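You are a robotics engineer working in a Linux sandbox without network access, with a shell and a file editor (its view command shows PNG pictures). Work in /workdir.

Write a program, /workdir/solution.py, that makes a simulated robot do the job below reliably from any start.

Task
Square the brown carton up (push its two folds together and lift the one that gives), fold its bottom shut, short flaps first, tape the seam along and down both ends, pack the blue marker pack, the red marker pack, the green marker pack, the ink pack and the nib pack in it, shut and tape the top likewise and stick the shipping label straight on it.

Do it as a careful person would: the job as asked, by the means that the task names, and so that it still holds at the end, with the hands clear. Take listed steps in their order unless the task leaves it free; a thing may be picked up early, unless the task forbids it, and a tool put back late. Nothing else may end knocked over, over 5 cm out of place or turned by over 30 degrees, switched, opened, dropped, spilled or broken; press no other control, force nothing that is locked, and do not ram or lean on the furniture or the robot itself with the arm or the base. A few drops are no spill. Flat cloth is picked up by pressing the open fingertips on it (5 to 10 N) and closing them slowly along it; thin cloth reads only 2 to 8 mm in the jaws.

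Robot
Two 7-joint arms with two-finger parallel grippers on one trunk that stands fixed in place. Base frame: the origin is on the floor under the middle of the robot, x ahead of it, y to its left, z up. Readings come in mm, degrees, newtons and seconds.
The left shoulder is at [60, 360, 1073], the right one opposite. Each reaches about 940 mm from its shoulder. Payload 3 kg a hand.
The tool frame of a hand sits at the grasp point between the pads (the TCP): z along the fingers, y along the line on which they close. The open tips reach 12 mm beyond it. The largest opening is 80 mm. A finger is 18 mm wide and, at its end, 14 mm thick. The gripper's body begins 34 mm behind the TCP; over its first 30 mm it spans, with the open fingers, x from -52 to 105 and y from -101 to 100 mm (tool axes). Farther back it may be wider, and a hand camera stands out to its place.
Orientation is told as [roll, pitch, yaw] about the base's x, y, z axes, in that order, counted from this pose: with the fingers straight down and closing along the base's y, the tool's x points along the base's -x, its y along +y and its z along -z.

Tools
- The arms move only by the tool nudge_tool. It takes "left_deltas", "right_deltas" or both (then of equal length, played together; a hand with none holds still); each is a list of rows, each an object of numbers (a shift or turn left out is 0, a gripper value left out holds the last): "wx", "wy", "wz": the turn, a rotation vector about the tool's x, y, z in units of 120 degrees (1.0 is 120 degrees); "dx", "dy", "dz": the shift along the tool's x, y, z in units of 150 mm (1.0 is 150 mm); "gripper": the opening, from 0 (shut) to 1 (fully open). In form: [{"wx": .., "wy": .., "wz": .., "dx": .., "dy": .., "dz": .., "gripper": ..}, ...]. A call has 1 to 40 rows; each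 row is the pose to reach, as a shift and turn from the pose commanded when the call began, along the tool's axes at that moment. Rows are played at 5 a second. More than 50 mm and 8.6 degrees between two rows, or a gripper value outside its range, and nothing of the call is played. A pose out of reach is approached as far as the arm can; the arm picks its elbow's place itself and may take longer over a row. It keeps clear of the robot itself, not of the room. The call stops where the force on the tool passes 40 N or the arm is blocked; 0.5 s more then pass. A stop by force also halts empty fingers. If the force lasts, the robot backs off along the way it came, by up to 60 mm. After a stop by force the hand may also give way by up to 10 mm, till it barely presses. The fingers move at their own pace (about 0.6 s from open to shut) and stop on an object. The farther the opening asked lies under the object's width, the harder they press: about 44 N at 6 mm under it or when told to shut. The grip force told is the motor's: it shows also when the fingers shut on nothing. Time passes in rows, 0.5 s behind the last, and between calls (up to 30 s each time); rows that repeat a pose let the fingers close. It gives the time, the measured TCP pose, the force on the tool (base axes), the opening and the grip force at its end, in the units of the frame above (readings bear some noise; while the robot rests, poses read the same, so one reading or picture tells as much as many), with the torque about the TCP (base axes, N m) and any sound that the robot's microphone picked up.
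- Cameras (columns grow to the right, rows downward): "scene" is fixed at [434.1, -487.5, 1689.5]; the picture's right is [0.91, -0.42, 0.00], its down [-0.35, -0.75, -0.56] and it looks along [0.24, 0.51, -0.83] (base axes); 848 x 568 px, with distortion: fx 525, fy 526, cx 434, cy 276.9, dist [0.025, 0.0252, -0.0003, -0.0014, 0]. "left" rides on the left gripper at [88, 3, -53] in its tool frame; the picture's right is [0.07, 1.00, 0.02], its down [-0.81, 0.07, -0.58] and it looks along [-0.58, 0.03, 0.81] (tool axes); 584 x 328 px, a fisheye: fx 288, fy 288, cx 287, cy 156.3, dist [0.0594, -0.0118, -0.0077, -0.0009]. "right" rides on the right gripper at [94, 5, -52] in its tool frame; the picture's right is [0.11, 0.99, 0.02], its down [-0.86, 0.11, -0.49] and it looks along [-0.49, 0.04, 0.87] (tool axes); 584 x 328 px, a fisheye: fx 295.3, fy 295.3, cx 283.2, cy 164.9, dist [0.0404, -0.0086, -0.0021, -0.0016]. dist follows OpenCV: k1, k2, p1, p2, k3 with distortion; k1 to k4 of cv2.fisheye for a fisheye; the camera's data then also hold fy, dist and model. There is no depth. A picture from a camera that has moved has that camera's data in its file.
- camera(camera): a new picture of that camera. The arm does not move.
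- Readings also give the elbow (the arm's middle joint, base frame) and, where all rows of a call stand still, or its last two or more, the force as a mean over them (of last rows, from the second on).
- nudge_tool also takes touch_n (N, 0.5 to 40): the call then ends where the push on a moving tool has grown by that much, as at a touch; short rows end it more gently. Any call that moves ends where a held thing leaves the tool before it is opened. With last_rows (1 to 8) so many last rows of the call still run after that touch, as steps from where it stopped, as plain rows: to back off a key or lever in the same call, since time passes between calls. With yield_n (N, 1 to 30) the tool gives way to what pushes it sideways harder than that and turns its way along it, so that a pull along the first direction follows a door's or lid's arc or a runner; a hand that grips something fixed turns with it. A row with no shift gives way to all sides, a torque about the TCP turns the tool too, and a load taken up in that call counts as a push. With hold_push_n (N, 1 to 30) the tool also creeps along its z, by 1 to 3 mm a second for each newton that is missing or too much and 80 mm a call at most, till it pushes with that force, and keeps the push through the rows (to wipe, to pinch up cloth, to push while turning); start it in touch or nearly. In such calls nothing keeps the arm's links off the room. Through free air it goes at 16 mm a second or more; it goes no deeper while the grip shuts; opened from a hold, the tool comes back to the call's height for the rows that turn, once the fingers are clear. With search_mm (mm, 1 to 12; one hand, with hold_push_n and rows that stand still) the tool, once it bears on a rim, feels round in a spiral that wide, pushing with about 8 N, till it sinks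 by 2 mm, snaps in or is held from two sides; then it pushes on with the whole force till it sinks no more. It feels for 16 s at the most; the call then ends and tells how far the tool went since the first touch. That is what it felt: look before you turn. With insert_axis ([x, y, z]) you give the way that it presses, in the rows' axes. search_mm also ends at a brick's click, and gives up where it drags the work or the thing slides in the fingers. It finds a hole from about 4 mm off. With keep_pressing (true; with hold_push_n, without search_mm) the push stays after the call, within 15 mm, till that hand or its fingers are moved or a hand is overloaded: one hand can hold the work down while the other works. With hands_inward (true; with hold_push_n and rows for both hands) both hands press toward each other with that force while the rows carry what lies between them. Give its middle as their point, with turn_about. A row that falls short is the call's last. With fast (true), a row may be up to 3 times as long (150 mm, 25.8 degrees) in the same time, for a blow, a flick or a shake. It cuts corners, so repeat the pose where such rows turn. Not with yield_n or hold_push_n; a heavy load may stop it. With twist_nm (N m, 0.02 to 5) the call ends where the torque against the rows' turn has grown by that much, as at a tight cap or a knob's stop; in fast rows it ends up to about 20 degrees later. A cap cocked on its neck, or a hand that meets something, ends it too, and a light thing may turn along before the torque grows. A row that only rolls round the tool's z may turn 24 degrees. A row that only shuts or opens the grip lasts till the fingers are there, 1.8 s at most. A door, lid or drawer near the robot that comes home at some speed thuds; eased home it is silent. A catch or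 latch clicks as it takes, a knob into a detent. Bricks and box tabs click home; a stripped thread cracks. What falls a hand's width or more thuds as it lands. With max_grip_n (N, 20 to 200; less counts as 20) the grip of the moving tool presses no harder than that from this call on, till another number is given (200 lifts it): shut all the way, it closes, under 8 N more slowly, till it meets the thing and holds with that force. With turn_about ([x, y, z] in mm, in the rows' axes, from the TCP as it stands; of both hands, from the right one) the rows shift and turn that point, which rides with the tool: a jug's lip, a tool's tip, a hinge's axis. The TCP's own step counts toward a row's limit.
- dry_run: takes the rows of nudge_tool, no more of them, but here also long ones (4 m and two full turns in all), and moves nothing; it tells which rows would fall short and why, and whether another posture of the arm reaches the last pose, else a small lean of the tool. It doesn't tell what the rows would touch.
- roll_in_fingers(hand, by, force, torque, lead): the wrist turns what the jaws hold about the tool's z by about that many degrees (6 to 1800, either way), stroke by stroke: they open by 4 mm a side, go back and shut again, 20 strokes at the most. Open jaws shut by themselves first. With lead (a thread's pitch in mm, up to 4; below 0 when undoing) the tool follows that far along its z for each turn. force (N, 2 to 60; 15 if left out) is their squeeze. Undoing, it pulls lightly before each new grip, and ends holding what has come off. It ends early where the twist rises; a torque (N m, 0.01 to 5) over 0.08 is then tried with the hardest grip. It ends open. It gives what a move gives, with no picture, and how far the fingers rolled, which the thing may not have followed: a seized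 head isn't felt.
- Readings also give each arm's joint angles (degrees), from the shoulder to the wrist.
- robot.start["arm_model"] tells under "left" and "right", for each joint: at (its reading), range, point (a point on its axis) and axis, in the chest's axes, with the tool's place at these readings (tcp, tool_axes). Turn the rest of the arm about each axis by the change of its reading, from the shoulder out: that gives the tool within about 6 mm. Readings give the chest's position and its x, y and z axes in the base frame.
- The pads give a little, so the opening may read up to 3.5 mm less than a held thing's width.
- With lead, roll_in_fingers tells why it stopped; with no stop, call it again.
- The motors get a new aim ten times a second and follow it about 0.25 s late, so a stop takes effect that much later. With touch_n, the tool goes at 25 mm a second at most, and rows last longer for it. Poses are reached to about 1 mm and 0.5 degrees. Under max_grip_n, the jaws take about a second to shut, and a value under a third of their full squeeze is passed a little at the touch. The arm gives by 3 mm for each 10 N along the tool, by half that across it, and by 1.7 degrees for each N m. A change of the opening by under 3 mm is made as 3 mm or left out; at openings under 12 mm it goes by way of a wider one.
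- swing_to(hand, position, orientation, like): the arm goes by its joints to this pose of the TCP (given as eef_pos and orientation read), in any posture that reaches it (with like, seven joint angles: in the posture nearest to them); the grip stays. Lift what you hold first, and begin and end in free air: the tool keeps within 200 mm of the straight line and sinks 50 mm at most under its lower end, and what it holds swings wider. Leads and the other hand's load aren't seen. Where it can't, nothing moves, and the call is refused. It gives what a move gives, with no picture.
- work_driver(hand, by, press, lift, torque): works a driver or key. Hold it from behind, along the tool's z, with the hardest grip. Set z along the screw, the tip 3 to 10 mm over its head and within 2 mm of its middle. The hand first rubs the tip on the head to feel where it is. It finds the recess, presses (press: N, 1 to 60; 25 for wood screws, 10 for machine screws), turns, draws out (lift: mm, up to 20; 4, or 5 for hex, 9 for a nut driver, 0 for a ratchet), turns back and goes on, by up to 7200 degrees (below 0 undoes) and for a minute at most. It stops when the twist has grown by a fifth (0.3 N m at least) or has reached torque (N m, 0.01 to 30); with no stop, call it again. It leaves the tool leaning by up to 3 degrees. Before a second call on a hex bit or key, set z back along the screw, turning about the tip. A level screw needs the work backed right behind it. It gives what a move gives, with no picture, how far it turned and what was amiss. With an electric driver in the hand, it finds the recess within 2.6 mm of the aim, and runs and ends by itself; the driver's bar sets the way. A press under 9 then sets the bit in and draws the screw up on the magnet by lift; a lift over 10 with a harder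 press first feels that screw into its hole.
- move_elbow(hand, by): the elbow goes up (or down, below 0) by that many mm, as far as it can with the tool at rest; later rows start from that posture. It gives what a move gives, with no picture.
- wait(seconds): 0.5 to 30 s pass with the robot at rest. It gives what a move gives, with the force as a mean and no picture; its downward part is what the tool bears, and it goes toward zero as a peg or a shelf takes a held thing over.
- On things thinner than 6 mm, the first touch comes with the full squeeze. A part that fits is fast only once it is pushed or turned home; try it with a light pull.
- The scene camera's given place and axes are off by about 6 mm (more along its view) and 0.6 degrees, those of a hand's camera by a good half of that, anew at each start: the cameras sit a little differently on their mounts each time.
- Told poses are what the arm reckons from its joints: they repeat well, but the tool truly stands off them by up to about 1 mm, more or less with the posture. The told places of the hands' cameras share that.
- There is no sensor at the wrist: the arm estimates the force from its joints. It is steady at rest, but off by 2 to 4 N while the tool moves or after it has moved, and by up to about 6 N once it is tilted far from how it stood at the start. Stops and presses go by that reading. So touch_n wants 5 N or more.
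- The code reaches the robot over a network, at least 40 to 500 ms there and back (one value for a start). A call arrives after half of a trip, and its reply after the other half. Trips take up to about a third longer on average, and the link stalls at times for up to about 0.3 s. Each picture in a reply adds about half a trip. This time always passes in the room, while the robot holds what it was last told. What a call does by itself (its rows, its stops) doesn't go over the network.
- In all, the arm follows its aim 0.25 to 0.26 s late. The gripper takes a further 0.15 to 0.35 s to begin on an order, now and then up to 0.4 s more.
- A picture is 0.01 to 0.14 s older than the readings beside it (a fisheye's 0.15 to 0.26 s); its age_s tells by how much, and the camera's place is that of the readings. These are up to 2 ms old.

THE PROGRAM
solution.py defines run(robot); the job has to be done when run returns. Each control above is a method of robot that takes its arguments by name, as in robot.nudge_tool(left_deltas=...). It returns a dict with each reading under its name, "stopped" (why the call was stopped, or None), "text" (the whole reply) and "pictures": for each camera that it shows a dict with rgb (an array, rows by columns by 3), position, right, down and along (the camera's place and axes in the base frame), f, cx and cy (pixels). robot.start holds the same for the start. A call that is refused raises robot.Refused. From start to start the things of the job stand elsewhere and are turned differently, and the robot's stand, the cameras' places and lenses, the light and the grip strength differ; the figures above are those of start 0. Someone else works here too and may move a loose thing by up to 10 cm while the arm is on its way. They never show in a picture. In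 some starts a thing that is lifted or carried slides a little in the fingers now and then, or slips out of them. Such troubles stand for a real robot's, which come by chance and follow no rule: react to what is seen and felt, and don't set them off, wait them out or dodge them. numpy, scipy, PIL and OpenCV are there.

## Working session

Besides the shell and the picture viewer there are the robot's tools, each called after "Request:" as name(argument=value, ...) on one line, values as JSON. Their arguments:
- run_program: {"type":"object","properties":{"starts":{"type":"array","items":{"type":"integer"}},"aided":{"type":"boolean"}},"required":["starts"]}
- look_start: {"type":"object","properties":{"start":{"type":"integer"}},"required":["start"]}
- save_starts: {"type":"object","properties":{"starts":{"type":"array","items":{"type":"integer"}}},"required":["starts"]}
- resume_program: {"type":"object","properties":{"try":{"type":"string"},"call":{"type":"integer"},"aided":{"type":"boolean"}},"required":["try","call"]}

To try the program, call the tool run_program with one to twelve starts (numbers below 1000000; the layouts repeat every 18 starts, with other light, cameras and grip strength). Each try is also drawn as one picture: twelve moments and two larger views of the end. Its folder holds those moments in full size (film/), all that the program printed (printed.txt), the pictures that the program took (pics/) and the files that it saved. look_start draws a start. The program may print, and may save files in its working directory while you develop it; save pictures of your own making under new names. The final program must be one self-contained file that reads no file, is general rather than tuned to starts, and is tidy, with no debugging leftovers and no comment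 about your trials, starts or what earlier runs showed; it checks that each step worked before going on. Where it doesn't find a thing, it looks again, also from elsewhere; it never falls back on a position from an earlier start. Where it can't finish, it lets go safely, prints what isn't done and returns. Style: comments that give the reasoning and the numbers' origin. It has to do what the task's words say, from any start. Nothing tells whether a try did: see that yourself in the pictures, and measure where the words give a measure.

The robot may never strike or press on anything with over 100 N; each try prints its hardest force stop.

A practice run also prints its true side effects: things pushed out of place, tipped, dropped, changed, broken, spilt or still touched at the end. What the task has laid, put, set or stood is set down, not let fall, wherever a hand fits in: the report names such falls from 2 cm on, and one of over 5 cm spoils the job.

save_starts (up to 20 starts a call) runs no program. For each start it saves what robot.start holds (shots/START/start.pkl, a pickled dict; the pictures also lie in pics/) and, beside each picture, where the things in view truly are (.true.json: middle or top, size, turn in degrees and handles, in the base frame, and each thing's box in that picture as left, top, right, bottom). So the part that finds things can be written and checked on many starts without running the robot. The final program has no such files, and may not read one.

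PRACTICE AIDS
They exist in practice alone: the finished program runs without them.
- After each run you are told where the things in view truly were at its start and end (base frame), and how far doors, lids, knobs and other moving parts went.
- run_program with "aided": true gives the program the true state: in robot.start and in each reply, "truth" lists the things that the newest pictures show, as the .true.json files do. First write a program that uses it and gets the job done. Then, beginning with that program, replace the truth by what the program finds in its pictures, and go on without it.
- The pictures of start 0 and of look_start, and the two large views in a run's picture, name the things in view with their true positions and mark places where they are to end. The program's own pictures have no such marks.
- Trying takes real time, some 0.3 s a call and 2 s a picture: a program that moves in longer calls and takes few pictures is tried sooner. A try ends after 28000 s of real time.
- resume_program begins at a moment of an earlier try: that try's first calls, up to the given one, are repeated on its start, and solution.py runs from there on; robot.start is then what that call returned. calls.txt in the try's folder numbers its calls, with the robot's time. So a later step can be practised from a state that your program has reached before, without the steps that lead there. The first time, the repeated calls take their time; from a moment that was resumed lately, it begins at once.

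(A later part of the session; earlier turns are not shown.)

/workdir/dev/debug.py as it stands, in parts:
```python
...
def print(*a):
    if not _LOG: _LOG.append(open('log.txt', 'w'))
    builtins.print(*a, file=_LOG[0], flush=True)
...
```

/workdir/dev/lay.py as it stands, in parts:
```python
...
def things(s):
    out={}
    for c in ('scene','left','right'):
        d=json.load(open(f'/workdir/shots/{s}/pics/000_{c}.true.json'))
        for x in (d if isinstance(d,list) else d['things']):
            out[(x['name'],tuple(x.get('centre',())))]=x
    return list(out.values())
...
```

```bash
cd /workdir && cat dev/src/30_vision.py dev/src/40_poses.py
```

```text
# -------------------------------------------------------------------------------------- vision

# Middle and half width of the hue, and the saturation of an edge pixel that is half table.
HUES = {'brown': (29, 16, 0.27), 'red': (0, 18, 0.42), 'green': (138, 35, 0.27),
        'blue': (219, 30, 0.33), 'yellow': (50, 13, 0.5)}


def camera_pose(picture):
    pose = at(*picture['position'])
    axes = np.column_stack([picture[key] for key in ('right', 'down', 'along')])
    pose[:3, :3] = Rotation.from_matrix(axes).as_matrix()
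    return pose


def ramp(value, width):
    return np.clip(0.5 + value / width, 0, 1).astype(np.float32)


def filled(shape, outlines):
    """A mask with the convex hull of each set of picture points filled in."""
    mask = np.zeros(shape, np.uint8)
    for points in outlines:
        cv2.fillConvexPoly(mask, cv2.convexHull(np.round(points * 16).astype(np.int32)), 1, shift=4)
    return mask


def sheet(xs, ys, z):
    """A level grid of points, x along its columns and y along its rows."""
    return np.dstack(np.broadcast_arrays(*np.meshgrid(xs, ys), float(z)))


class View:
    """One picture of a hand's fisheye camera."""

    def __init__(self, hand, picture, tool, gap):
        self.hand, self.rgb, self.pose = hand, picture['rgb'].astype(np.float32), camera_pose(picture)
        self.lens = np.array([[picture['f'], 0, picture['cx']], [0, picture['fy'], picture['cy']], [0, 0, 1]])
        self.dist = np.array(picture['dist'], float)
        fingers = [np.vstack([block((-12, 12), (s * (gap / 2 - 5), s * (gap / 2 + 20)), (16,)),
                              block((-16, 16), (s * (gap / 2 - 5), s * (gap / 2 + 40)), (-25,))]) for s in (1, -1)]
        self.clear = 1 - filled(self.rgb.shape[:2], [self.pixels(apply(tool, f)) for f in fingers]).astype(np.float32)

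    def pixels(self, points):
        x, y, z = np.moveaxis(apply(inv(self.pose), points), -1, 0)
        off = np.hypot(x, y) + 1e-9
        angle = np.arctan2(off, z)
        scale = angle * np.polyval(np.r_[self.dist[::-1], 1], np.minimum(angle, 1.3) ** 2) / off
        return np.stack([x * scale, y * scale], -1) * np.diag(self.lens)[:2] + self.lens[:2, 2]

    def sample(self, layer, points):
        return cv2.remap(layer, self.pixels(points).astype(np.float32), None, cv2.INTER_LINEAR)

    def balance(self, table):
        """Scales the colours so that the grey table top reads 1: that takes out light and colour cast."""
        ground = sheet(range(540, 950, 10), range(-550, 550, 10), table)
        seen = self.sample(self.rgb, ground)[self.sample(self.clear, ground) > 0.99]
        grey = seen[seen[:, 0] < 1.25 * seen[:, 2]]
        self.rgb = self.rgb / np.median(grey if len(grey) > 50 else self.rgb.reshape(-1, 3), axis=0)

    def evidence(self, colour):
        """+1 where the picture has this colour, -1 where it has not, 0 behind the hand's own fingers."""
        hue, saturation, value = cv2.split(cv2.cvtColor(cv2.GaussianBlur(self.rgb, (0, 0), 0.6), cv2.COLOR_RGB2HSV))
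        if colour == 'white':
            brightest = np.maximum(cv2.dilate(value, None, iterations=25), 2)
            mask = ramp(value / brightest - 0.76, 0.4) * ramp(0.28 - saturation, 0.1)
        else:
            middle, width, least = HUES[colour]
            glare = np.maximum(value, 1) if colour != 'brown' else 1  # on glossy things it adds white
            mask = ramp(saturation * glare - least, 0.25) * ramp(width - abs(wrap(hue - middle)), 6)
        if colour != 'brown':  # all other patches are convex, so what print and glare take out is filled in
            outlines = cv2.findContours((mask > 0.6).astype(np.uint8), cv2.RETR_EXTERNAL, cv2.CHAIN_APPROX_SIMPLE)[0]
            mask = np.maximum(mask, filled(mask.shape, outlines))
        return (2 * mask - 1) * self.clear


def from_above(views, colour, points):
    """The mean evidence of the views at these points."""
    seen = sum(view.sample(view.clear, points) for view in views)
    return sum(view.sample(view.evidence(colour), points) for view in views) / np.maximum(seen, 1)


def showing(views, colour, pose, corners):
    """The mean evidence on the top of a block."""
    low, high = corners.min(0), corners.max(0)
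    return from_above(views, colour, apply(pose, sheet(*np.linspace(low, high, 30).T[:2], high[2]))).mean()


def search(views, colour, parts, floor, xs, ys, yaws):
    """Slides the thing's plan over the views. The best pose has the colour inside and none around."""
    cell = 3
    xs, ys = np.arange(*xs, cell), np.arange(*ys, cell)
    plan = from_above(views, colour, sheet(xs, ys, floor + np.vstack(parts)[:, 2].mean()))
    half = int(norm(np.vstack(parts)[:, :2], axis=1).max() / cell) + 8
    found = []
    for angle in yaws:
        inside = filled((2 * half + 1,) * 2, [apply(rz(angle), part)[:, :2] / cell + half for part in parts])
        around = cv2.dilate(inside, None, iterations=7) - cv2.dilate(inside, None, iterations=2)
        match = cv2.filter2D(plan, -1, inside / inside.sum() - around / around.sum())
        _, best, _, (column, row) = cv2.minMaxLoc(match)
        found.append((best, xs[column], ys[row], angle))
    return max(found)[1:]


def fit(views, colour, shape, guess, spread):
    """Varies shape's arguments until its outline covers the most of the colour and the least else.
    shape gives convex parts in the base frame; spread is the first step of each argument.
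    Returns the arguments and the mean evidence within the outline (1 is a full match)."""
    points = np.vstack(shape(*guess))
    middle = (points.min(0) + points.max(0)) / 2
    reach = norm(points - middle, axis=1).max() + 4 * max(spread)
    crops = []
    for view in views:  # redrawn as by a pinhole camera aimed at the thing, so straight edges stay straight
        ray = middle - place(view.pose)
        camera = at(*place(view.pose)) @ rz(bearing(ray)) @ ry(np.degrees(np.arccos(ray[2] / norm(ray)))) @ rz(20)
        half = int(500 * min(reach / norm(ray), 0.8))
        grid = np.arange(-half, half + 1)
        crop = view.sample(view.evidence(colour), apply(camera, sheet(grid, grid, 500)))
        if crop.any():
            crops.append((inv(camera), half, crop))

    def covered(steps):
        parts = shape(*guess + steps * spread)
        for to_camera, half, crop in crops:
            outlines = [500 * p[:, :2] / p[:, 2:] + half for p in (apply(to_camera, part) for part in parts)]
            yield crop[filled(crop.shape, outlines).view(bool)]

    steps = np.zeros(len(guess))
    for size in (1, -0.5, 0.2):
        simplex = np.vstack([steps, steps + size * np.eye(len(steps))])
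        steps = minimize(lambda s: -sum(float(c.sum()) for c in covered(s)), steps, method='Nelder-Mead',
                         options={'initial_simplex': simplex, 'xatol': abs(size) / 12, 'fatol': np.inf}).x
    inside = np.concatenate([[0], *covered(steps)])
    return guess + steps * spread, inside.sum() / max(np.count_nonzero(inside), 200)


def mount_errors(views, height):
    """The cameras sit a few mm off their told places. Rays to the same detail from several views
    have to meet; this gives the shift and turn of each camera that makes them do so."""
    ground = sheet(range(450, 1100), range(-600, 600), height)
    sift, details = cv2.SIFT_create(600, contrastThreshold=0.012, enable_precise_upscale=True), []
    for view in views:  # in plans of the table the details stand the same way up in all views
        grey = np.clip(110 * np.sqrt(view.sample(view.rgb, ground).mean(2)), 0, 255).astype(np.uint8)
        usable = cv2.erode((view.sample(view.clear, ground) > 0.99).astype(np.uint8), None, iterations=12)
        spots = {spot.pt: cv2.KeyPoint(*spot.pt, spot.size, 0, 0, spot.octave) for spot in sift.detect(grey, usable)}
        spots, looks = sift.compute(grey, [spot for spot in spots.values() if spot.size < 14])
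        details.append((np.array([(*spot.pt, 0) for spot in spots]).reshape(-1, 3) + ground[0, 0], looks))
    pairs = []
    for (i, (here, a)), (j, (there, b)) in itertools.combinations(enumerate(details), 2):
        if len(here) and len(there):
            near = (norm(here[:, None] - there, axis=2) < 70).astype(np.uint8)
            pairs += [(i, j, *here[m[0].queryIdx], *there[m[0].trainIdx]) for m in cv2.BFMatcher().knnMatch(a, b, 2, near)
                      if len(m) == 2 and m[0].distance < min(0.75 * m[1].distance, 260)]
    if len(pairs) < 60:
        raise Setback('too few details to check the cameras by')
    pairs = np.array(pairs)

    def errors(x):
        return {hand: at(*x[6 * n:6 * n + 3] * 3) @ turned(x[6 * n + 3:6 * n + 6] * 0.35) for n, hand in enumerate(SIDE)}

    def misses(x, limit):
        error = errors(x)
        change = np.array([view.pose @ error[view.hand] @ inv(view.pose) for view in views])
        eyes, rays = np.array([place(view.pose) for view in views]), []
        for index, points in ((pairs[:, 0].astype(int), pairs[:, 2:5]), (pairs[:, 1].astype(int), pairs[:, 5:])):
            rays += [np.einsum('nij,nj->ni', change[index, :3, :3], p) + change[index, :3, 3] for p in (eyes[index], points)]
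        across = np.cross(rays[1] - rays[0], rays[3] - rays[2])
        miss = np.sum((rays[2] - rays[0]) * across, 1) / norm(across, axis=1)
        # False pairs count no more than limit. x is in units of the told error and is itself kept small.
        return np.r_[miss / np.hypot(1, miss / limit), 0.7 * x]

    x = np.zeros(12)
    for limit in (4, 1.5, 0.7):
        x = least_squares(misses, x, args=(limit,)).x
    return errors(x)


def near_edge(views, table):
    """The table's near edge, as a pose with x pointing onto the table: the sharpest long step from
    the lighter floor to the dark top."""
    found = []
    for angle in range(-14, 15):
        ground = apply(at(500, 0, 0) @ rz(angle), sheet(range(-120, 120, 2), range(-400, 400, 8), table))
        steps = []
        for view in views:
            light = np.log(view.sample(view.rgb[..., 2], ground) + 0.1)
            light[view.sample(view.clear, ground) < 0.99] = np.nan
            steps.append(np.clip(light[:, :-3] - light[:, 3:], -0.15, 0.15))
        profile = np.nansum(steps, axis=(0, 1))
        found.append((profile.max(), angle, 2 * profile.argmax() - 117))
    _, angle, x = max(found)
    return at(500, 0, table) @ rz(angle) @ at(x)


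def bare_places(views, lid):
    """Counts the places along the seam and 50 mm down both ends that look no different from the card
    beside them. Tape is more orange, or paler where it glares. lid lies in the middle of the top."""
    end = HALF_L + CARD / 2
    places = [lid @ at(along) for along in np.linspace(-102, 102, 12)]
    places += [lid @ at(s * end, 0, -down) @ ry(s * 90) for s in (1, -1) for down in (12, 30, 48)]
    patches = [sheet(range(-4, 5), np.r_[-far:-near, near:far], 0) for near, far in ((7, 16), (32, 42))]

    def taped(view, spot):
        inside, beside = (view.sample(view.rgb, apply(spot, patch)).mean((0, 1)) + 0.05 for patch in patches)
        in_sight = apply(inv(spot), place(view.pose))[2] > 0 and all(view.sample(view.clear, apply(spot, p)).all() for p in patches)
        return in_sight and norm(np.log(inside / beside)) > 0.15

    return sum(not any(taped(view, spot) for view in views) for spot in places)


class Eyes:
    def __init__(self, robot, arms):
        self.robot, self.arms = robot, arms
        self.mount = {hand: inv(arms.pose(hand)) @ camera_pose(robot.start['pictures'][hand]) for hand in SIDE}
        self.error = {hand: at() for hand in SIDE}

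    def viewpoint(self, hand, attitude, target, distance):
        """The hand's pose, turned as given, from which its camera looks at target; drawn in if out of reach."""
        pose = at(*target - apply(attitude @ self.mount[hand], (0, 0, distance))) @ attitude
        while spare_reach(hand, pose) < 20:
            pose = at(*(SHOULDER[hand] - place(pose)) / 100) @ pose
        return pose

    def shoot(self, hand, table):
        view = View(hand, self.robot.camera(camera=hand)['pictures'][hand], self.arms.pose(hand), self.arms.gap(hand))
        view.pose = view.pose @ self.error[hand]
        view.balance(table)
        return view


# ------------------------------------------------------------- hand poses, in each thing's frame

def squaring_poses(angle, squeeze, sink=0.0):
    """Both hands at the flat carton's folds, the right fold lifted till the walls stand at angle.

    Only the pads have friction, so the right hand is open and lifts with the pad of its outer
    finger. The left one is shut and leans out of the rising wall's way; the carton is walked to
    the right meanwhile, which keeps that hand's camera over the ground that the flat carton had.
    """
    walk = np.interp(angle, (20, 50, 85), (0, 45, 125))
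    lean = np.interp(angle, (35, 85), (7, 33))
    left = at(0, FOLD - squeeze / 2 - walk, 1.3 + 18 * sin(lean)) @ rx(-lean) @ rz(-90) @ DOWN @ at(9, 0, -12)
    fold = (150 - FOLD - 150 * cos(angle) - CARD * sin(angle) + squeeze / 2 - walk, 2.3 + 150 * sin(angle) - sink)
    return {'left': left, 'right': at(0, *fold) @ rx(5) @ DOWN @ at(0, 40, -12)}


def lying_pinch(angle):
    """Level fingers 26 mm over the lying carton's upper bottom flap."""
    return at(26 - TUBE / 2, -2 * HALF_W * cos(angle), 2 * HALF_W * sin(angle) + CARD / 2) @ ry(-90) @ rz(90) @ DOWN


def top_pinch(hinge, angle):
    """The same hold on the back flap of the standing carton."""
    return at(0, HALF_W, hinge) @ rx(angle) @ at(z=FLAP - 26) @ rz(180) @ DOWN


END_PINCH = at(HALF_L, 0, HINGE_TOP - CARD + FLAP - 26) @ rz(90) @ DOWN  # likewise on a short top flap


def clasp(side, gap):
    """Level fingertips on a long wall, this far off it; they stand 36 mm apart to pass on a turn."""
    return at(-65, side * (HALF_W + CARD / 2 + 12 + gap), 150) @ ry(-45) @ rx(-90 * side) @ rz(90 * side) @ DOWN


def fold_out_stroke(side, angle):
    """Shut fingers inside a long top flap that is bent this far out. The far hand ends leaning
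    toward the robot, for reach."""
    lean = np.interp(angle, (0, 110), (8, -10) if side == 1 else (25, 10))
    tip = apply(at(0, side * HALF_W, HINGE_TOP - 2) @ rx(-side * angle), (0, -10 * side, 55))
    return at(*tip) @ rx(-side * lean) @ rz(-90 * side) @ DOWN @ at(z=-9)


def side_pinch(hinge, side, angle, back=0.0):
    """Fingers along the hinge, on the near end of a long flap. Rolling the hand folds the flap
    without a sideways push, which would slide the light carton away."""
    lean = np.interp(angle, (-45, 0), (95, 78)) if side == 1 else 78  # saves reach at the far flap
    return at(-100 - back, side * HALF_W, hinge) @ rx(side * angle) @ at(z=62) @ ry(-lean) @ rz(180) @ DOWN


def short_flap_stroke(hinge, end):
    """Shut fingers come from outside and carry a short flap to about 115 degrees; it springs back
    to half of that. Each stage: tip inward and up from the hinge, and the outward lean that keeps
    the two palms apart. 30 mm off the seam, a long flap passes between palm and camera."""
    stages = [(-40, 110, 5), (-36, 56, 5), (-14, 54, 12), (12, 47, 28), (32, 34, 40), (42, 18, 44), (42, 6, 44), (40, -3, 44)]
    return [at(end * (HALF_L - inward), -30, hinge - CARD + up) @ ry(end * lean) @ rz(90) @ DOWN @ at(z=-12)
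            for inward, up, lean in stages]


def hold_shorts(hinge, tilt=0.0, out=54.0, up=1.0):
    """The open hand on both short flaps. Tilted, its far finger is down and the near one still up."""
    return at(out, -40, hinge - CARD + up) @ ry(tilt) @ rz(90) @ DOWN @ at(0, 54, -12)


# The flaps' tips are farther apart than the fingers open, so the far finger takes its flap down first.
HOLD_SHORTS = [(25, 68, 50), (25, 56, 30), (25, 46, 8), (18, 46, 6), (10, 50, 4), (0, 54, 1)]


def press_long(hinge, side, angle):
    """Both tips of the open hand on a long flap, 58 mm from its hinge."""
    tip = apply(at(15, side * HALF_W, hinge) @ rx(side * angle), (0, side * CARD / 2, 58))
    return at(*tip) @ at(0, 5 * side) @ rz(90) @ DOWN @ at(z=-12)


def straddle(hinge, up):
    """A finger on each long flap at the near end, leaning out of the tape gun's way."""
    return at(-80, 0, hinge + up) @ ry(-25) @ DOWN


def hold_top(hinge):
    """Shut fingers on the back long flap, leaning out of the tape gun's way."""
    return at(20, 48, hinge + 14) @ rx(-20) @ DOWN


# The gun is taken at the front of its handle, near its weight; farther back it swivels in the fingers.
GUN_GRIP = at(-43, -17, 31) @ ry(-8) @ DOWN

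# It is then stood up on its nose, which the table bears, so that it hangs straight when it is lifted.
GUN_RISE = [at(145 - back, -50, up) @ ry(tilt) @ at(-145, 50) @ GUN_GRIP
            for tilt, back, up in [(tilt, 3.5 * tilt, tilt / 15) for tilt in range(0, 46, 5)] + [(55, 220, 100)]]

ROLLER_AT_END = HALF_L + CARD / 2 + 12  # the middle of the roller when it touches an end wall


def roller(along, height, lean):
    """The hand that holds the gun nose down with the middle of its roller at this point of the seam."""
    return at(along, 0, height) @ ry(lean + 90) @ rx(90) @ at(-141.5, 50.5, -29) @ GUN_GRIP


GUN_ASIDE = at(0, -230) @ roller(0, 150, 0)

# The palm is wider than the carton and stops on its rim, with the TCP this high over the table.
DEEPEST = HINGE_TOP + 4 - 34

# Blue and red lie side by side, green on blue, ink and nibs on red. For each pack: how far from its
# end it is held, the hand's place along the seam (camera and palm have to pass the short flaps), its
# side, its heading (11 degrees bring a marker pack's far end to the wall), and the packs below it.
BERTHS = {'blue marker pack': (12, 48, 1, -11, 0), 'red marker pack': (12, -48, -1, 169, 0),
          'green marker pack': (12, 50, 1, -11, 1), 'ink pack': (44, -50, -1, 169, 1), 'nib pack': (57, 7, -1, -11, 1)}


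def packing_poses(name, scale):
    """The hand on the pack as it lies, and in the carton. A marker pack is taken at a slant, so that
    its far end has come down when the upright hand is as deep as it gets."""
    inset, along, side, heading, below = BERTHS[name]
    length, width, height = np.array(PACKS[name][1]) * scale
    span = length - inset * scale
    above = DEEPEST - 2 * CARD - below * 22 * scale - height
    slant = np.degrees(np.arcsin(above / span)) if 'marker' in name else 0
    # 47 mm from the middle, the finger's thick root just clears the wall.
    return at(span - length / 2, 0, height) @ ry(slant) @ DOWN, at(along, side * (47 - width / 2), DEEPEST) @ rz(heading) @ DOWN


def shifting_grips(size, to_shoulder):
    """Holds anywhere along a pack, upright or leaning toward the shoulder for reach. The higher
    fingertip stays 10 mm under the pack's top."""
    length, width, height = size
    for lean, along in itertools.product((0, 7, 14, 20, 25, 30), (0, 0.17, -0.17, 0.34, -0.34)):
        roll, pitch = -lean * sin(to_shoulder), lean * cos(to_shoulder)
        yield at(along * length, 0, height - 10 + 12 * cos(lean) - abs(width / 2 * sin(roll))) @ rx(roll) @ ry(pitch) @ DOWN


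# The left camera sees the top and the near end, the right one the top and the far end.
TAPE_VIEWS = {'left': at(-170, 10, 105) @ ry(-12) @ DOWN, 'right': at(205, -105, 150) @ rz(105) @ rx(-15) @ ry(-12) @ DOWN}

# The shutting fingers bend the label's free end up by 35 degrees; any flatter, the palm would meet the table.
LABEL_PINCH = at(-43, 0, 17) @ ry(-55) @ rz(90) @ DOWN

# High on its own side, the last joint in the middle of its range.
REST = {hand: at(450, 400 * side, 1080) @ rz(-45 * side) @ DOWN for hand, side in SIDE.items()}
```

```bash
cd /workdir && cat dev/build.py dev/debug.py dev/f.sh dev/off.py dev/pics.py; cat dev/smoke.py; ls runs | tail -12
```

```text
#!/usr/bin/env python3
"""build.py final | build.py [last=N] [from=RUN:STEP] [x=extra.py]"""
import sys, glob, pickle, base64, py_compile
o = dict(a.split('=') for a in sys.argv[1:] if '=' in a)
src = ''.join(open(f).read() for f in sorted(glob.glob('/workdir/dev/src/*.py')))
open('/workdir/dev/sol.py', 'w').write(src)
if 'final' not in sys.argv:
    res = None
    if 'from' in o:
        r, i = o['from'].split(':'); d = glob.glob(f'/workdir/runs/{int(r):03d}_*')[0]
        n, st = pickle.load(open(f'{d}/state{i}.pkl', 'rb'))
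        if 'model' not in st['arms']:
            import numpy as np
            s0 = pickle.load(open('/workdir/shots/6/start.pkl', 'rb')); st['arms']['model'] = s0['arm_model']; st['arms']['first'] = {}
            for h in ('left', 'right'):
                T = np.diag([-1., 1, -1, 1]); T[:3, 3] = s0[h + '_eef_pos']; st['arms']['first'][h] = T
        res = (n, int(o.get('as', i)), base64.b64encode(pickle.dumps(st)).decode())
        print('resume', d.split('/')[-1], 'call', n)
    src += open('/workdir/dev/debug.py').read() + f"\nRESUME = {res!r}\nLAST = {o.get('last', 99)}\nSTOP = {o.get('stop', 0)}\n"
    if 'x' in o: src += open('/workdir/dev/' + o['x']).read()
open('/workdir/solution.py', 'w').write(src)
py_compile.compile('/workdir/solution.py', doraise=True)


# ======================= DEV HARNESS (not in the final program) =======================
import builtins, pickle, base64, sys, time, traceback
np.set_printoptions(precision=1, suppress=True, linewidth=200)
_LOG = []
def print(*a):
    if not _LOG: _LOG.append(open('log.txt', 'w'))
    builtins.print(*a, file=_LOG[0], flush=True)
def _I(a): return str([int(round(float(v))) for v in a]).replace(' ', '')
def _F(a): return str([round(float(v), 1) for v in a]).replace(' ', '')
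class Spy:
    def __init__(s, robot, n):
        s.r, s.n, s.start, s.Refused, s.truth, s.fresh = robot, n, robot.start, robot.Refused, {}, []
        s.trace = open('trace.txt', 'w'); s.shots = open('shots.pkl', 'wb'); s.job = None; s.step = s.heard = ''
        s.note(robot.start)
    def note(s, rep):
        tr = rep.get('truth')
        if tr:
            if isinstance(tr, dict): tr = tr.get('things', tr)
            if isinstance(tr, dict): tr = [x for v in tr.values() for x in (v['things'] if isinstance(v, dict) else v)]
            s.fresh = tr
            for x in tr: s.truth[x['name']] = x
    def carton(s):
        T = {x['name']: x for x in s.fresh}; o = ''
        c = T.get('brown carton')
        if c: o += f" c={_I(c['centre'])},{c['yaw']:.0f},{c['tilt']}"
        for n, x in sorted(T.items()):
            if 'now' in x and abs(x['now']) > 1.5 and not ('back wall' in n and 'brown carton left wall' in T):
                o += ' ' + ''.join(w[0] for w in n.split()[2:4]) + f"={x['now']:.0f}"
        return o
    def packs(s):
        o = ''; c = [x for x in s.fresh if x['name'] == 'brown carton inside']
        B = s.job.box
        for x in s.fresh:
            if x['name'].endswith(' pack'):
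                p = apply(inv(B), x['centre'])
                if abs(p[0]) < 120 and abs(p[1]) < 90: o += f" {x['name'][0]}{_I(np.r_[p, wrap(x['yaw'] - yaw(B), 180), x.get('tilt', 0), x['foot_top_z'][1] - s.job.table])}"
        return o
    def label(s):
        return ''.join(f" lab{_I(np.r_[apply(inv(s.job.box), x['centre']), wrap(x['yaw'] + 90 - yaw(s.job.box), 180), x.get('tilt', 0), np.array(x['foot_top_z']) - s.job.table])}" for x in s.fresh if x['name'] == 'shipping label')
    def __getattr__(s, name):
        def call(**kw):
            f = sys._getframe(1); where = []
            while f:
                if isinstance(f.f_locals.get('self'), Job): where.append(f'{f.f_code.co_name}:{f.f_lineno}')
                f = f.f_back
            s.n += 1
            try: rep = getattr(s.r, name)(**kw); s.note(rep)
            except s.Refused as e:
                print('  REFUSED', s.n, name, where[:3], str(e)[:60]); s.n -= 1; raise
            line = f"{s.n} {'<'.join(where[:2])}"
            if name == 'camera':
                p = dict(rep['pictures'][kw['camera']]); p['png'] = cv2.imencode('.png', p.pop('rgb'))[1]
                pickle.dump(dict(n=s.n, step=s.step, where=where, hand=kw['camera'], pic=p, truth=s.fresh, gap=s.job.arms.gap(kw['camera']) if kw['camera'] in SIDE else 0), s.shots); s.shots.flush()
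                line += ' cam ' + kw['camera']
            elif name == 'dry_run':
                line += ' dry ' + rep['text'][:200].replace('\n', '|')
            else:
                for h in SIDE:
                    F = rep[h + '_wrist_force']
                    if h + '_deltas' in kw:
                        d = kw[h + '_deltas'][-1]
                        aim = apply(s.job.arms.aim[h], np.array([d['dx'], d['dy'], d['dz']]) * 150)
                        line += f" {h[0].upper()}{_I(aim - (0, 0, getattr(s.job, 'table', 0)))} e{_F(rep[h + '_eef_pos'] - aim)} F{_I(F)} g{rep[h + '_finger_gap']:.1f} T{_F(rep[h + '_torque'])} q{_I(rep[h + '_joint angles'])}"
                    elif name == 'swing_to' and kw['hand'] == h:
                        line += f" {h[0].upper()}{_I(np.array(kw['position']) - (0, 0, s.job.table))} swing e{_F(np.array(rep[h + '_eef_pos']) - kw['position'])} F{_I(F)} t{rep['t'] - s.job.arms.reply['t']:.1f} q{_I(rep[h + '_joint angles'])}"
                        if abs(np.array(rep[h + '_joint angles']) - kw['like']).max() > 40: print('  unlike', s.n, where[1], _I(rep[h + '_joint angles']), _I(kw['like']))
                    elif norm(F) > 7: line += f" {h[0]}F{_I(F)}"
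                line += s.carton() if 'tap' not in s.step else s.carton()[:22]
                g = [x for x in s.fresh if x['name'] == 'red tape gun']
                if g and 18 < rep['right_finger_gap'] < 32 and 'tap' in s.step:
                    ro, pi, he = rep['right_orientation']; G = inv(at(*rep['right_eef_pos']) @ rz(he) @ ry(pi) @ rx(ro) @ DOWN @ inv(GUN_GRIP))
                    line += ' G' + _I(apply(G, g[0]['centre']) - (0, 0, 29)) + _I(apply(G, g[0]['handles'][0]) - (-94, -17, 29))
                if 'packing' in s.step: line += s.packs()
                if 'label' in s.step: line += s.label()
                s.heard += ''.join(w[0] for l in rep['text'].split('\n') if l.startswith('heard') for w in l.split()[1:]) + ('|' if 'heard' in rep['text'] else '')
                extra = [l for l in rep['text'].split('\n') if not l.startswith(('left_', 'right_', 'chest', 't:', 'left joints allow', 'right joints allow'))]
                odd = [l for l in extra if not l.startswith('heard')]
                if odd: print('  NOTE', s.n, where[:2], odd[0][:150])
                if extra or rep['stopped']: line += f" !! {rep['stopped'] or ''} " + '|'.join(extra)[:260]
            builtins.print(line, file=s.trace, flush=True)
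            return rep
        return call
def run(robot):
    global SPY
    n, first, state = RESUME if RESUME else (0, 0, None)
    SPY = Spy(robot, n)
    if state:
        job = Job.__new__(Job); d = pickle.loads(base64.b64decode(state))
        job.longs = job.shorts = (0, 0); job.__dict__.update(d['job']); job.arms = Arms.__new__(Arms); job.eyes = Eyes.__new__(Eyes)
        job.arms.__dict__.update(d['arms'], robot=SPY); job.eyes.__dict__.update(d['eyes'], robot=SPY, arms=job.arms)
    else:
        job = Job(SPY)
    SPY.job = job; t0 = time.time()
    strip = lambda o: {k: v for k, v in o.__dict__.items() if k not in ('robot', 'arms', 'eyes', 'steps')}
    def save(i):
        a = strip(job.arms); a['reply'] = {k: v for k, v in a['reply'].items() if k not in ('pictures', 'truth')}
        pickle.dump((SPY.n, dict(job=strip(job), arms=a, eyes=strip(job.eyes))), open(f'state{i}.pkl', 'wb'))
    job.__dict__.setdefault('gun_home', [])
    def wrap_step(i, name, step):
        tries = []
        def go():
            if not tries: save(i)
            tries.append(1); SPY.step = name; print('==', i, name, f'call={SPY.n} t={job.arms.reply["t"]:.0f} real={time.time() - t0:.0f}' + SPY.carton())
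            try: step()
            except (Setback, SPY.Refused) as e:
                print('SETBACK', i, SPY.n, str(e)[:200])
                if STOP: raise SystemError
                raise
            finally:
                if SPY.heard: print('  heard', SPY.heard); SPY.heard = ''
            save(i + 1)
        return name, go
    todo = [wrap_step(i, *x) for i, x in enumerate(job.steps())][first:LAST]
    job.steps = lambda: todo
    try:
        job.work()
        print(f'== end call={SPY.n} t={job.arms.reply["t"]:.0f} real={time.time() - t0:.0f}' + SPY.label() + SPY.carton())
        if 'extra' in globals(): extra(job)
    except Exception as e:
        print('FAILED', SPY.n, repr(e), '' if isinstance(e, (Setback, SystemError)) else traceback.format_exc()[-900:])
_fit = fit
def fit(*a):
    global MATCH
    r = _fit(*a); MATCH = round(float(r[1]), 2); return r
_locate = Job.locate
def _truth_pose(name, near):
    key = {'flat carton': 'brown carton', 'tape gun': 'red tape gun', 'label': 'shipping label'}.get(name, name)
    if 'marker' in name: c = [x for x in SPY.fresh if x['name'] == 'marker pack']
    else: c = [SPY.truth[key]] if key in SPY.truth else []
    if not c: return None
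    x = min(c, key=lambda x: norm(np.array(x['centre']) - place(near)))
    T = at(*x['centre'][:2], x['foot_top_z'][0]) @ rz(x['yaw'] + (90 if name in ('flat carton', 'label') else 0))
    return T @ at(0, -75) if name == 'flat carton' else T
def _loc(self, views, name, *a, **k):
    P = _locate(self, views, name, *a, **k); T = _truth_pose(name, P)
    print(f'  {name}:', _I(np.r_[place(P)[:2], yaw(P)]), f'm{MATCH}', sys._getframe(1).f_code.co_name, '' if T is None else 'err ' + _F(np.r_[place(P) - place(T), wrap(yaw(P) - yaw(T), 180)]))
    return P
Job.locate = _loc

def _truth_box(job):
    T = {x['name']: x for x in SPY.fresh}; c = T.get('brown carton')
    if not c: return ''
    e = -apply(inv(job.box), c['centre']); e[1] -= np.sign(e[1]) * HALF_W; e[2] += job.hinge - 52
    return 'err ' + _F(np.r_[e, wrap(yaw(job.box) - c['yaw'], 180)])
_find = Job.find_box
def _fb(self, *a, **k):
    old = self.box; r = _find(self, *a, **k)
    print('  box:', _I(np.r_[place(self.box)[:2], yaw(self.box)]), 'moved', _I(np.r_[place(inv(old) @ self.box)[:2], yaw(inv(old) @ self.box)]), _I(self.longs), f'm{MATCH}', _truth_box(self), SPY.carton().split(' ', 2)[-1].replace('=90', ''), SPY.packs())
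    return r
Job.find_box = _fb
#!/bin/bash
# f.sh [run] [pattern]: failures of a multi-start run
r=${1:-$(ls /workdir/runs | sort -V | tail -1 | cut -d_ -f1)}
for d in /workdir/runs/${r}_*; do n=${d##*start}; echo "### $n (L$((n%18))) $(grep '^==' $d/log.txt | tail -1 | cut -c1-70)"; grep -E "FAILED|SETBACK|NOTE|unlike|not done|${2:-zzz}" $d/log.txt | cut -c1-${W:-170}
grep -q FAILED $d/log.txt && grep -v ' cam ' $d/trace.txt | tail -2 | sed -E 's/ T\[[^]]*\]//g; s/ (bb|fb|lb|rb|lw|rw|bw)=90//g' | cut -c1-330; done; true
"""offline helpers: views of a run"""
import sys; sys.path.insert(0,'/workdir/dev')
from sol import *
import pickle, glob, json, time
from tools import hcat, vcat
np.set_printoptions(precision=1, suppress=True, linewidth=200)
def rundir(r): return glob.glob(f'/workdir/runs/{int(r):03d}_*')[0]
def shots(r):
    out=[]
    with open(rundir(r)+'/shots.pkl','rb') as f:
        while True:
            try: out.append(pickle.load(f))
            except EOFError: return out
def state(r,i=None):
    fs=sorted(glob.glob(rundir(r)+'/state*.pkl'),key=lambda f:int(f.split('state')[-1][:-4]))
    return pickle.load(open(fs[-1] if i is None else rundir(r)+f'/state{i}.pkl','rb'))[1]
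def mkview(s,st,table=None,raw=False):
    p=dict(s['pic']); p['rgb']=cv2.imdecode(p['png'],1); h=s['hand']
    v=View(h,p,camera_pose(p)@inv(st['eyes']['mount'][h]),s['gap'])
    if not raw: v.pose=v.pose@st['eyes']['error'][h]
    v.balance(table or st['job']['table']); v.s=s
    return v
def show(v,parts=(),col=(0,255,255),s=1):
    im=np.clip(v.rgb[...,::-1]*70,0,255).astype(np.uint8); im=cv2.resize(im,None,fx=s,fy=s,interpolation=cv2.INTER_CUBIC if s>1 else cv2.INTER_AREA)
    for p in parts:
        q=apply(inv(v.pose),p); h=cv2.convexHull((q[:,:2]/q[:,2:]).astype(np.float32),returnPoints=False)[:,0]
        P=np.vstack([np.linspace(p[a],p[b],12) for a,b in zip(h,np.roll(h,-1))])
        cv2.polylines(im,[np.round(((v.pixels(P)+.5)*s-.5)*16).astype(np.int32)],True,col,1,cv2.LINE_AA,4)
    return im
def ev(v,c,s=1): return cv2.resize(cv2.cvtColor(((v.evidence(c)+1)*127).astype(np.uint8),cv2.COLOR_GRAY2BGR),None,fx=s,fy=s,interpolation=cv2.INTER_AREA)
def out(ims,cols): cv2.imwrite('/workdir/tmp/m.png',vcat([hcat(ims[i:i+cols]) for i in range(0,len(ims),cols)]))
class FakeRobot:
    start=pickle.load(open('/workdir/shots/6/start.pkl','rb'))
"""pics.py run first last cols scale"""
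from off import *
r,a,b,c,s=sys.argv[1:6]
S=shots(r)[int(a):(int(b) or None)]
ims=[]
for x in S:
    im=cv2.imdecode(x['pic']['png'],1)[::-1,::-1,::-1]; im=cv2.resize(im,None,fx=float(s),fy=float(s),interpolation=cv2.INTER_CUBIC)
    cv2.putText(im,f"{x['n']} {x['hand']}",(4,14),0,.5,(0,255,255)); ims.append(im)
out(ims,int(c))
"""runs solution.py against a mock robot (perfect poses, stubbed vision) to catch coding errors"""
import sys, os, pickle, glob, numpy as np
os.makedirs('/tmp/smoke', exist_ok=True); os.chdir('/tmp/smoke'); sys.path.insert(0, '/workdir')
import solution as S
from solution import at, rz, inv, place, turned, DOWN, Rotation
J = pickle.load(open('/workdir/runs/075_start93/state1.pkl', 'rb'))[1]['job']
class R:
    class Refused(Exception): pass
    start = pickle.load(open('/workdir/shots/3/start.pkl', 'rb'))
    def __init__(s): s.r = dict(s.start); s.r['text'] = 'heard: snap'; s.r['stopped'] = None; s.p = {h: at(*s.start[h + '_eef_pos']) @ DOWN for h in S.SIDE}; s.n = 0
    def put(s, h, P):
        s.p[h] = P; s.r[h + '_eef_pos'] = list(place(P)); s.r[h + '_orientation'] = list(Rotation.from_matrix((P @ DOWN)[:3, :3]).as_euler('xyz', degrees=True))
    def nudge_tool(s, **k):
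        f = sys._getframe(); names = []
        while f: names.append(f.f_code.co_name); w = f.f_locals['self'].size(f.f_locals['name'])[1] if names[-1] == 'pick' else locals().get('w', 0); f = f.f_back
        for h in S.SIDE:
            if h + '_deltas' in k:
                d = k[h + '_deltas'][-1]; s.put(h, s.p[h] @ at(d['dx'] * 150, d['dy'] * 150, d['dz'] * 150) @ turned([d[c] * 120 for c in ('wx', 'wy', 'wz')]))
                for d in k[h + '_deltas']:
                    if 'gripper' in d:
                        held = w or (3.2 if 'pinch' in names else 22 if 'grip_gun' in names else 0)
                        s.r[h + '_finger_gap'] = max(80 * d['gripper'], held); s.r[h + '_grip_force'] = 40 * (d['gripper'] == 0)
        return dict(s.r)
    def swing_to(s, hand, position, orientation, like):
        P = at(*position); P[:3, :3] = Rotation.from_euler('xyz', orientation, degrees=True).as_matrix(); s.put(hand, P @ DOWN); s.r[hand + '_joint angles'] = like; return dict(s.r)
    def camera(s, camera): return dict(s.r)
S.fit = lambda v, c, shape, g, sp: (shape(*g), (g, 0.9))[1]; S.MATCH = 0
S.mount_errors = lambda *a: {h: at() for h in S.SIDE}; S.near_edge = lambda *a: J['edge']; S.bare_places = lambda *a: 0; S.showing = lambda *a: -1
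def search(*a):
    n = sys._getframe(1).f_locals['name']; job = sys._getframe(1).f_locals['self']; f = sys._getframe(2)
    P = job.box if 'pack' in (f.f_code.co_name, f.f_back.f_code.co_name) else job.where.get(n, J['where'].get(n, job.box if job.box is not None else J['box']))
    return (*place(P)[:2], S.yaw(P))
S.search = search; S.Arms.press = lambda *a: None; S.Job.meet_end = lambda s, e, *a: e * 115
S.run(R())
if os.path.exists('log.txt') and hasattr(S, 'Spy'): os.system("grep -A12 -E 'FAILED|SETBACK|== end' log.txt | cut -c1-200 | head -30")
074_start98
075_start103
075_start105
075_start93
075_start98
076_start100
076_start103
076_start105
076_start93
077_start103
077_start105
077_start93
```

```bash
cd /workdir && cat dev/lay.py; cat dev/kin.py | head -40; nproc; sed -n 150,165p runs/077_start93/trace.txt | cut -c1-420
```

```text
from tools import *
def things(s):
    out={}
    for c in ('scene','left','right'):
        d=json.load(open(f'/workdir/shots/{s}/pics/000_{c}.true.json'))
        for x in (d if isinstance(d,list) else d['things']):
            out[(x['name'],tuple(x.get('centre',())))]=x
    return list(out.values())
if __name__=='__main__':
  ims=[]
  for s in range(18):
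    T=things(s); z=min(x['foot_top_z'][0] for x in T if 'foot_top_z' in x)
    c=load(f'/workdir/shots/{s}/pics/000_scene.png')
    sc=.42
    im=ortho(c,(0,0,z),(0,-1,0),(-1,0,0),(-620,660),(-1130,-430),sc,0)
    px=lambda p:(int((620-p[1])*sc),int((1130-p[0])*sc))
    for x in T:
        if 'size' in x and 'centre' in x:
            R=rot('z',x['yaw']); a,b=x['size'][0]/2,x['size'][1]/2
            P=[V(*x['centre'])+R@V(i*a,j*b,0) for i,j in((1,1),(1,-1),(-1,-1),(-1,1))]
            if x['name']=='brown carton': P=[V(*x['centre'])+R@V(i,j*125.5,0) for i,j in((260,1),(260,-1),(-110,-1),(-110,1))]
            cv2.polylines(im,[np.array([px(p) for p in P])],True,(0,255,255),1)
    for y in(360,-360): cv2.circle(im,px((60,y)),int(785*sc),(255,128,0),1)
    cv2.drawMarker(im,px((650,0)),(0,0,255),0,8)
    cv2.putText(im,str(s),(5,20),0,.7,(0,0,255),2); ims.append(im)
  cv2.imwrite('/workdir/tmp/m.png',vcat([hcat(ims[i:i+3]) for i in range(0,18,3)]))
import numpy as np
from scipy.spatial.transform import Rotation as Rot
LO=np.array([-164,-99,-164,6,-164,-33,-209.]);HI=np.array([164,99,164,174,164,179,119.])
def rz(a): c,s=np.cos(a),np.sin(a); return np.array([[c,-s,0],[s,c,0],[0,0,1]])
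def ry(a): c,s=np.cos(a),np.sin(a); return np.array([[c,0,s],[0,1,0],[-s,0,c]])
M=np.diag([1,-1,1.])
def chain(q):
    q=np.radians(q); P=[];A=[]
    p=np.array([60,-360,1073.]);R=np.eye(3)
    P.append(p);A.append(R[:,2]);R=R@rz(q[0])
    P.append(p);A.append(R[:,1]);R=R@ry(q[1])
    p=p+R@[0,0,316];P.append(p);A.append(R[:,2]);R=R@rz(q[2])
    p=p+R@[82.5,0,0];P.append(p);A.append(R[:,1]);R=R@ry(q[3])
    p=p+R@[-82.5,0,384];P.append(p);A.append(R[:,2]);R=R@rz(q[4])
    P.append(p);A.append(R[:,1]);R=R@ry(q[5])
    p=p+R@[-88,0,107];P.append(p);A.append(R[:,2]);R=R@rz(q[6])
    return p+R@[0,0,100],R,np.array(P),np.array(A)
def fk(h,q):
    p,R,P,A=chain(q)
    return (p,R,P) if h=='right' else (M@p,M@R@M,P@M)
QN=np.array([0,20,0,110,0,60,-45.])
def ik(h,p,R,q0,it=60):
    if h=='left': p,R=M@p,M@R@M
    q=np.array(q0,float)
    for i in range(it):
        pp,RR,P,A=chain(q)
        e=np.r_[(p-pp)/200,Rot.from_matrix(R@RR.T).as_rotvec()]
        J=np.vstack([np.cross(A,pp-P).T/200,A.T])
        Ji=J.T@np.linalg.inv(J@J.T+1e-3*np.eye(6))
        u=(2*q-LO-HI)/(HI-LO)
        n=-(0.03*u+0.3*u**7)*(i<it-10)
        dq=Ji@e+(np.eye(7)-Ji@J)@n
        q=np.clip(q+np.clip(np.degrees(dq),-8,8),LO,HI)
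    pp,RR,P,A=chain(q)
    return q,np.linalg.norm(p-pp),np.degrees(Rot.from_matrix(R@RR.T).magnitude())
def follow(h,poses,q=None,verbose=True):
    q=np.array([0,10,0,120,0,50,0.]) if q is None else q
    out=[]
    for p,R in poses:
        p0,R0,_=fk(h,q); rv=Rot.from_matrix(R0.T@R).as_rotvec()
2
150 let_go:767<slide_gun:1064 R[742,-196,47] e[0.1,0.6,-0.2] F[1,1,0] g55.9 T[0.1,0.0,-0.0] q[8,47,5,95,-2,30,-23] c=[661,-11,859],-15,9
151 let_go:768<slide_gun:1064 R[736,-200,97] e[-0.2,-0.1,0.1] F[-1,-1,2] g55.9 T[0.4,-0.2,0.0] q[8,41,6,99,-1,33,-23] c=[661,-11,859],-15,9
152 travel:745<find_gun:1069 R[736,-200,324] e[0.2,-0.8,0.2] F[1,0,1] g55.9 T[0.1,0.1,0.1] q[6,23,7,92,0,58,-23] c=[661,-11,859],-15,9
153 travel:751<find_gun:1069 R[709,-219,324] swing e[-0.1,0.2,0.3] F[0,1,3] t1.2 q[5,17,7,100,1,56,-25] c=[661,-11,859],-15,9
154 travel:755<find_gun:1069 L[450,400,348] e[0.4,-0.0,-0.2] F[1,2,0] g80.0 T[-0.3,-0.1,0.1] q[-2,-28,-4,145,-2,62,-49] R[709,-219,181] e[-0.3,-0.1,0.1] F[0,0,1] g80.0 T[0.1,-0.1,-0.0] q[5,27,7,107,0,38,-25] c=[661,-11,859],-15,9
155 find_gun:1070<take_gun:1080 cam right
156 grip_gun:1054<take_gun:1081 R[741,-194,81] e[0.0,0.3,0.6] F[0,1,2] g55.9 T[-0.0,-0.1,0.1] q[8,43,6,97,-2,33,-22] c=[661,-11,859],-15,9
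157 grip_gun:1055<take_gun:1081 R[741,-194,31] e[0.1,0.1,-0.2] F[-1,0,2] g55.9 T[0.2,0.1,0.1] q[8,49,5,95,-2,29,-22] c=[661,-11,859],-15,9
158 grip_gun:1056<take_gun:1081 R[741,-194,31] e[0.1,-0.0,-0.3] F[0,0,3] g22.0 T[0.1,0.3,0.0] q[8,49,6,95,-2,29,-22] c=[661,-11,859],-15,9 G[0,0,0][1,1,0]
159 take_gun:1082<tape_seam:1157 R[648,-262,272] e[-0.3,0.4,0.2] F[0,-2,-2] g22.0 T[0.2,0.1,-0.2] q[18,45,-4,62,-15,117,-23] c=[661,-11,859],-15,9 G[1,0,-1][0,0,-2]
160 tape:1108<tape_seam:1158 R[886,4,304] e[-239.0,-248.6,-20.1] F[0,-1,-6] g22.0 T[0.0,0.5,-0.1] q[10,62,-2,30,8,139,-2] c=[661,-11,859],-15,9 G[0,1,-1][1,1,-2] !!  right hand out of reach, approached as far as the arm can: row 5 (row 5: the arm is stretched; short by 6.0 mm and 7.0 degrees)
161 travel:755<rest:758 L[450,400,348] e[0.6,-0.3,-0.3] F[1,2,0] g80.0 T[-0.3,0.1,0.1] q[-2,-28,-4,145,-2,62,-49] c=[661,-11,859],-15,9 G[0,1,-1][0,0,-2]
162 put_gun:1145<tape_seam:1161 R[651,-209,308] e[-5.4,-35.3,-13.8] F[0,-1,-6] g22.0 T[-0.1,0.5,-0.1] q[9,63,2,28,5,141,-1] c=[661,-11,859],-15,9 G[0,0,-1][1,0,-2] !!  right hand out of reach, approached as far as the arm can: row 1 (row 1: the arm is stretched; short by 12.0 mm and 0.0 degrees)
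163 let_go:767<back_off:731 L[450,400,348] e[0.5,-0.1,-0.3] F[1,2,0] g80.0 T[-0.3,0.1,0.1] q[-2,-28,-4,145,-2,62,-49] c=[661,-11,859],-15,9 G[0,0,0][0,0,-1]
164 let_go:768<back_off:731 L[450,400,398] e[-0.2,-0.2,0.0] F[0,2,-2] g80.0 T[-0.3,0.1,0.0] q[-2,-30,-4,140,-2,70,-49] c=[661,-11,859],-15,9 G[0,0,0][0,0,-1]
165 travel:751<rest:758 L[450,400,348] swing e[0.1,0.5,-0.6] F[1,0,1] t1.3 q[-2,-28,-4,145,-2,62,-49] c=[661,-11,859],-15,9 G[0,0,-1][0,0,-1]
```

```bash
cd /workdir/dev && python3 -c "
from lay import *
for x in things(3): print({k:v for k,v in x.items() if k in ('name','centre','size','yaw','top')})
" | cut -c1-160; ls ../runs | grep -E '^0(4[7-9]|5[0-3])' | tr '\n' ' '; ls ../runs/*/state1.pkl | sed 's/.*runs.//; s/.state1.pkl//' | tr '\n' ' '
```

```text
{'name': 'brown carton', 'centre': [716.0, 184.0, 734.0], 'size': [220.0, 101.0, 4.0], 'yaw': -79.0}
{'name': 'marker pack', 'centre': [692.0, 416.0, 743.0], 'size': [143.0, 50.0, 21.0], 'yaw': 86.0}
{'name': 'brown carton inside', 'top': [672.0, 175.0, 811.0], 'size': [208.0, 138.0], 'yaw': -79.0}
{'name': 'marker pack', 'centre': [795.0, 394.0, 743.0], 'size': [143.0, 50.0, 21.0], 'yaw': 87.0}
{'name': 'marker pack', 'centre': [594.0, 438.0, 743.0], 'size': [143.0, 50.0, 21.0], 'yaw': -84.0}
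{'name': 'ink pack', 'centre': [865.0, 401.0, 751.0], 'size': [73.0, 41.0, 39.0], 'yaw': 88.0}
{'name': 'nib pack', 'centre': [723.0, 552.0, 751.0], 'size': [73.0, 41.0, 39.0], 'yaw': 121.0}
{'name': 'shipping label', 'centre': [790.0, -374.0, 807.0], 'size': [76.0, 114.0, 0.0], 'yaw': -77.0}
{'name': 'brown carton back bottom flap', 'centre': [659.0, 19.0, 743.0]}
{'name': 'brown carton back wall', 'centre': [746.0, 37.0, 743.0]}
{'name': 'brown carton front bottom flap', 'centre': [629.0, 166.0, 734.0]}
{'name': 'brown carton left bottom flap', 'centre': [626.0, 201.0, 740.0]}
{'name': 'brown carton left wall', 'centre': [709.0, 218.0, 740.0]}
{'name': 'brown carton back top flap', 'centre': [833.0, 55.0, 743.0]}
{'name': 'red tape gun', 'centre': [787.0, -216.0, 761.0], 'size': [307.0, 125.0, 58.0], 'yaw': 36.0}
{'name': 'brown carton front top flap', 'centre': [803.0, 201.0, 734.0]}
048_start42 049_start42 050_start42 051_start42 052_start42 053_start42 049_start42 050_start42 074_start100 074_start103 074_start104 074_start105 074_start92 074_start98 075_start103 075_start105 075_start93 075_start98 077_start103 077_start105 077_start93 
```

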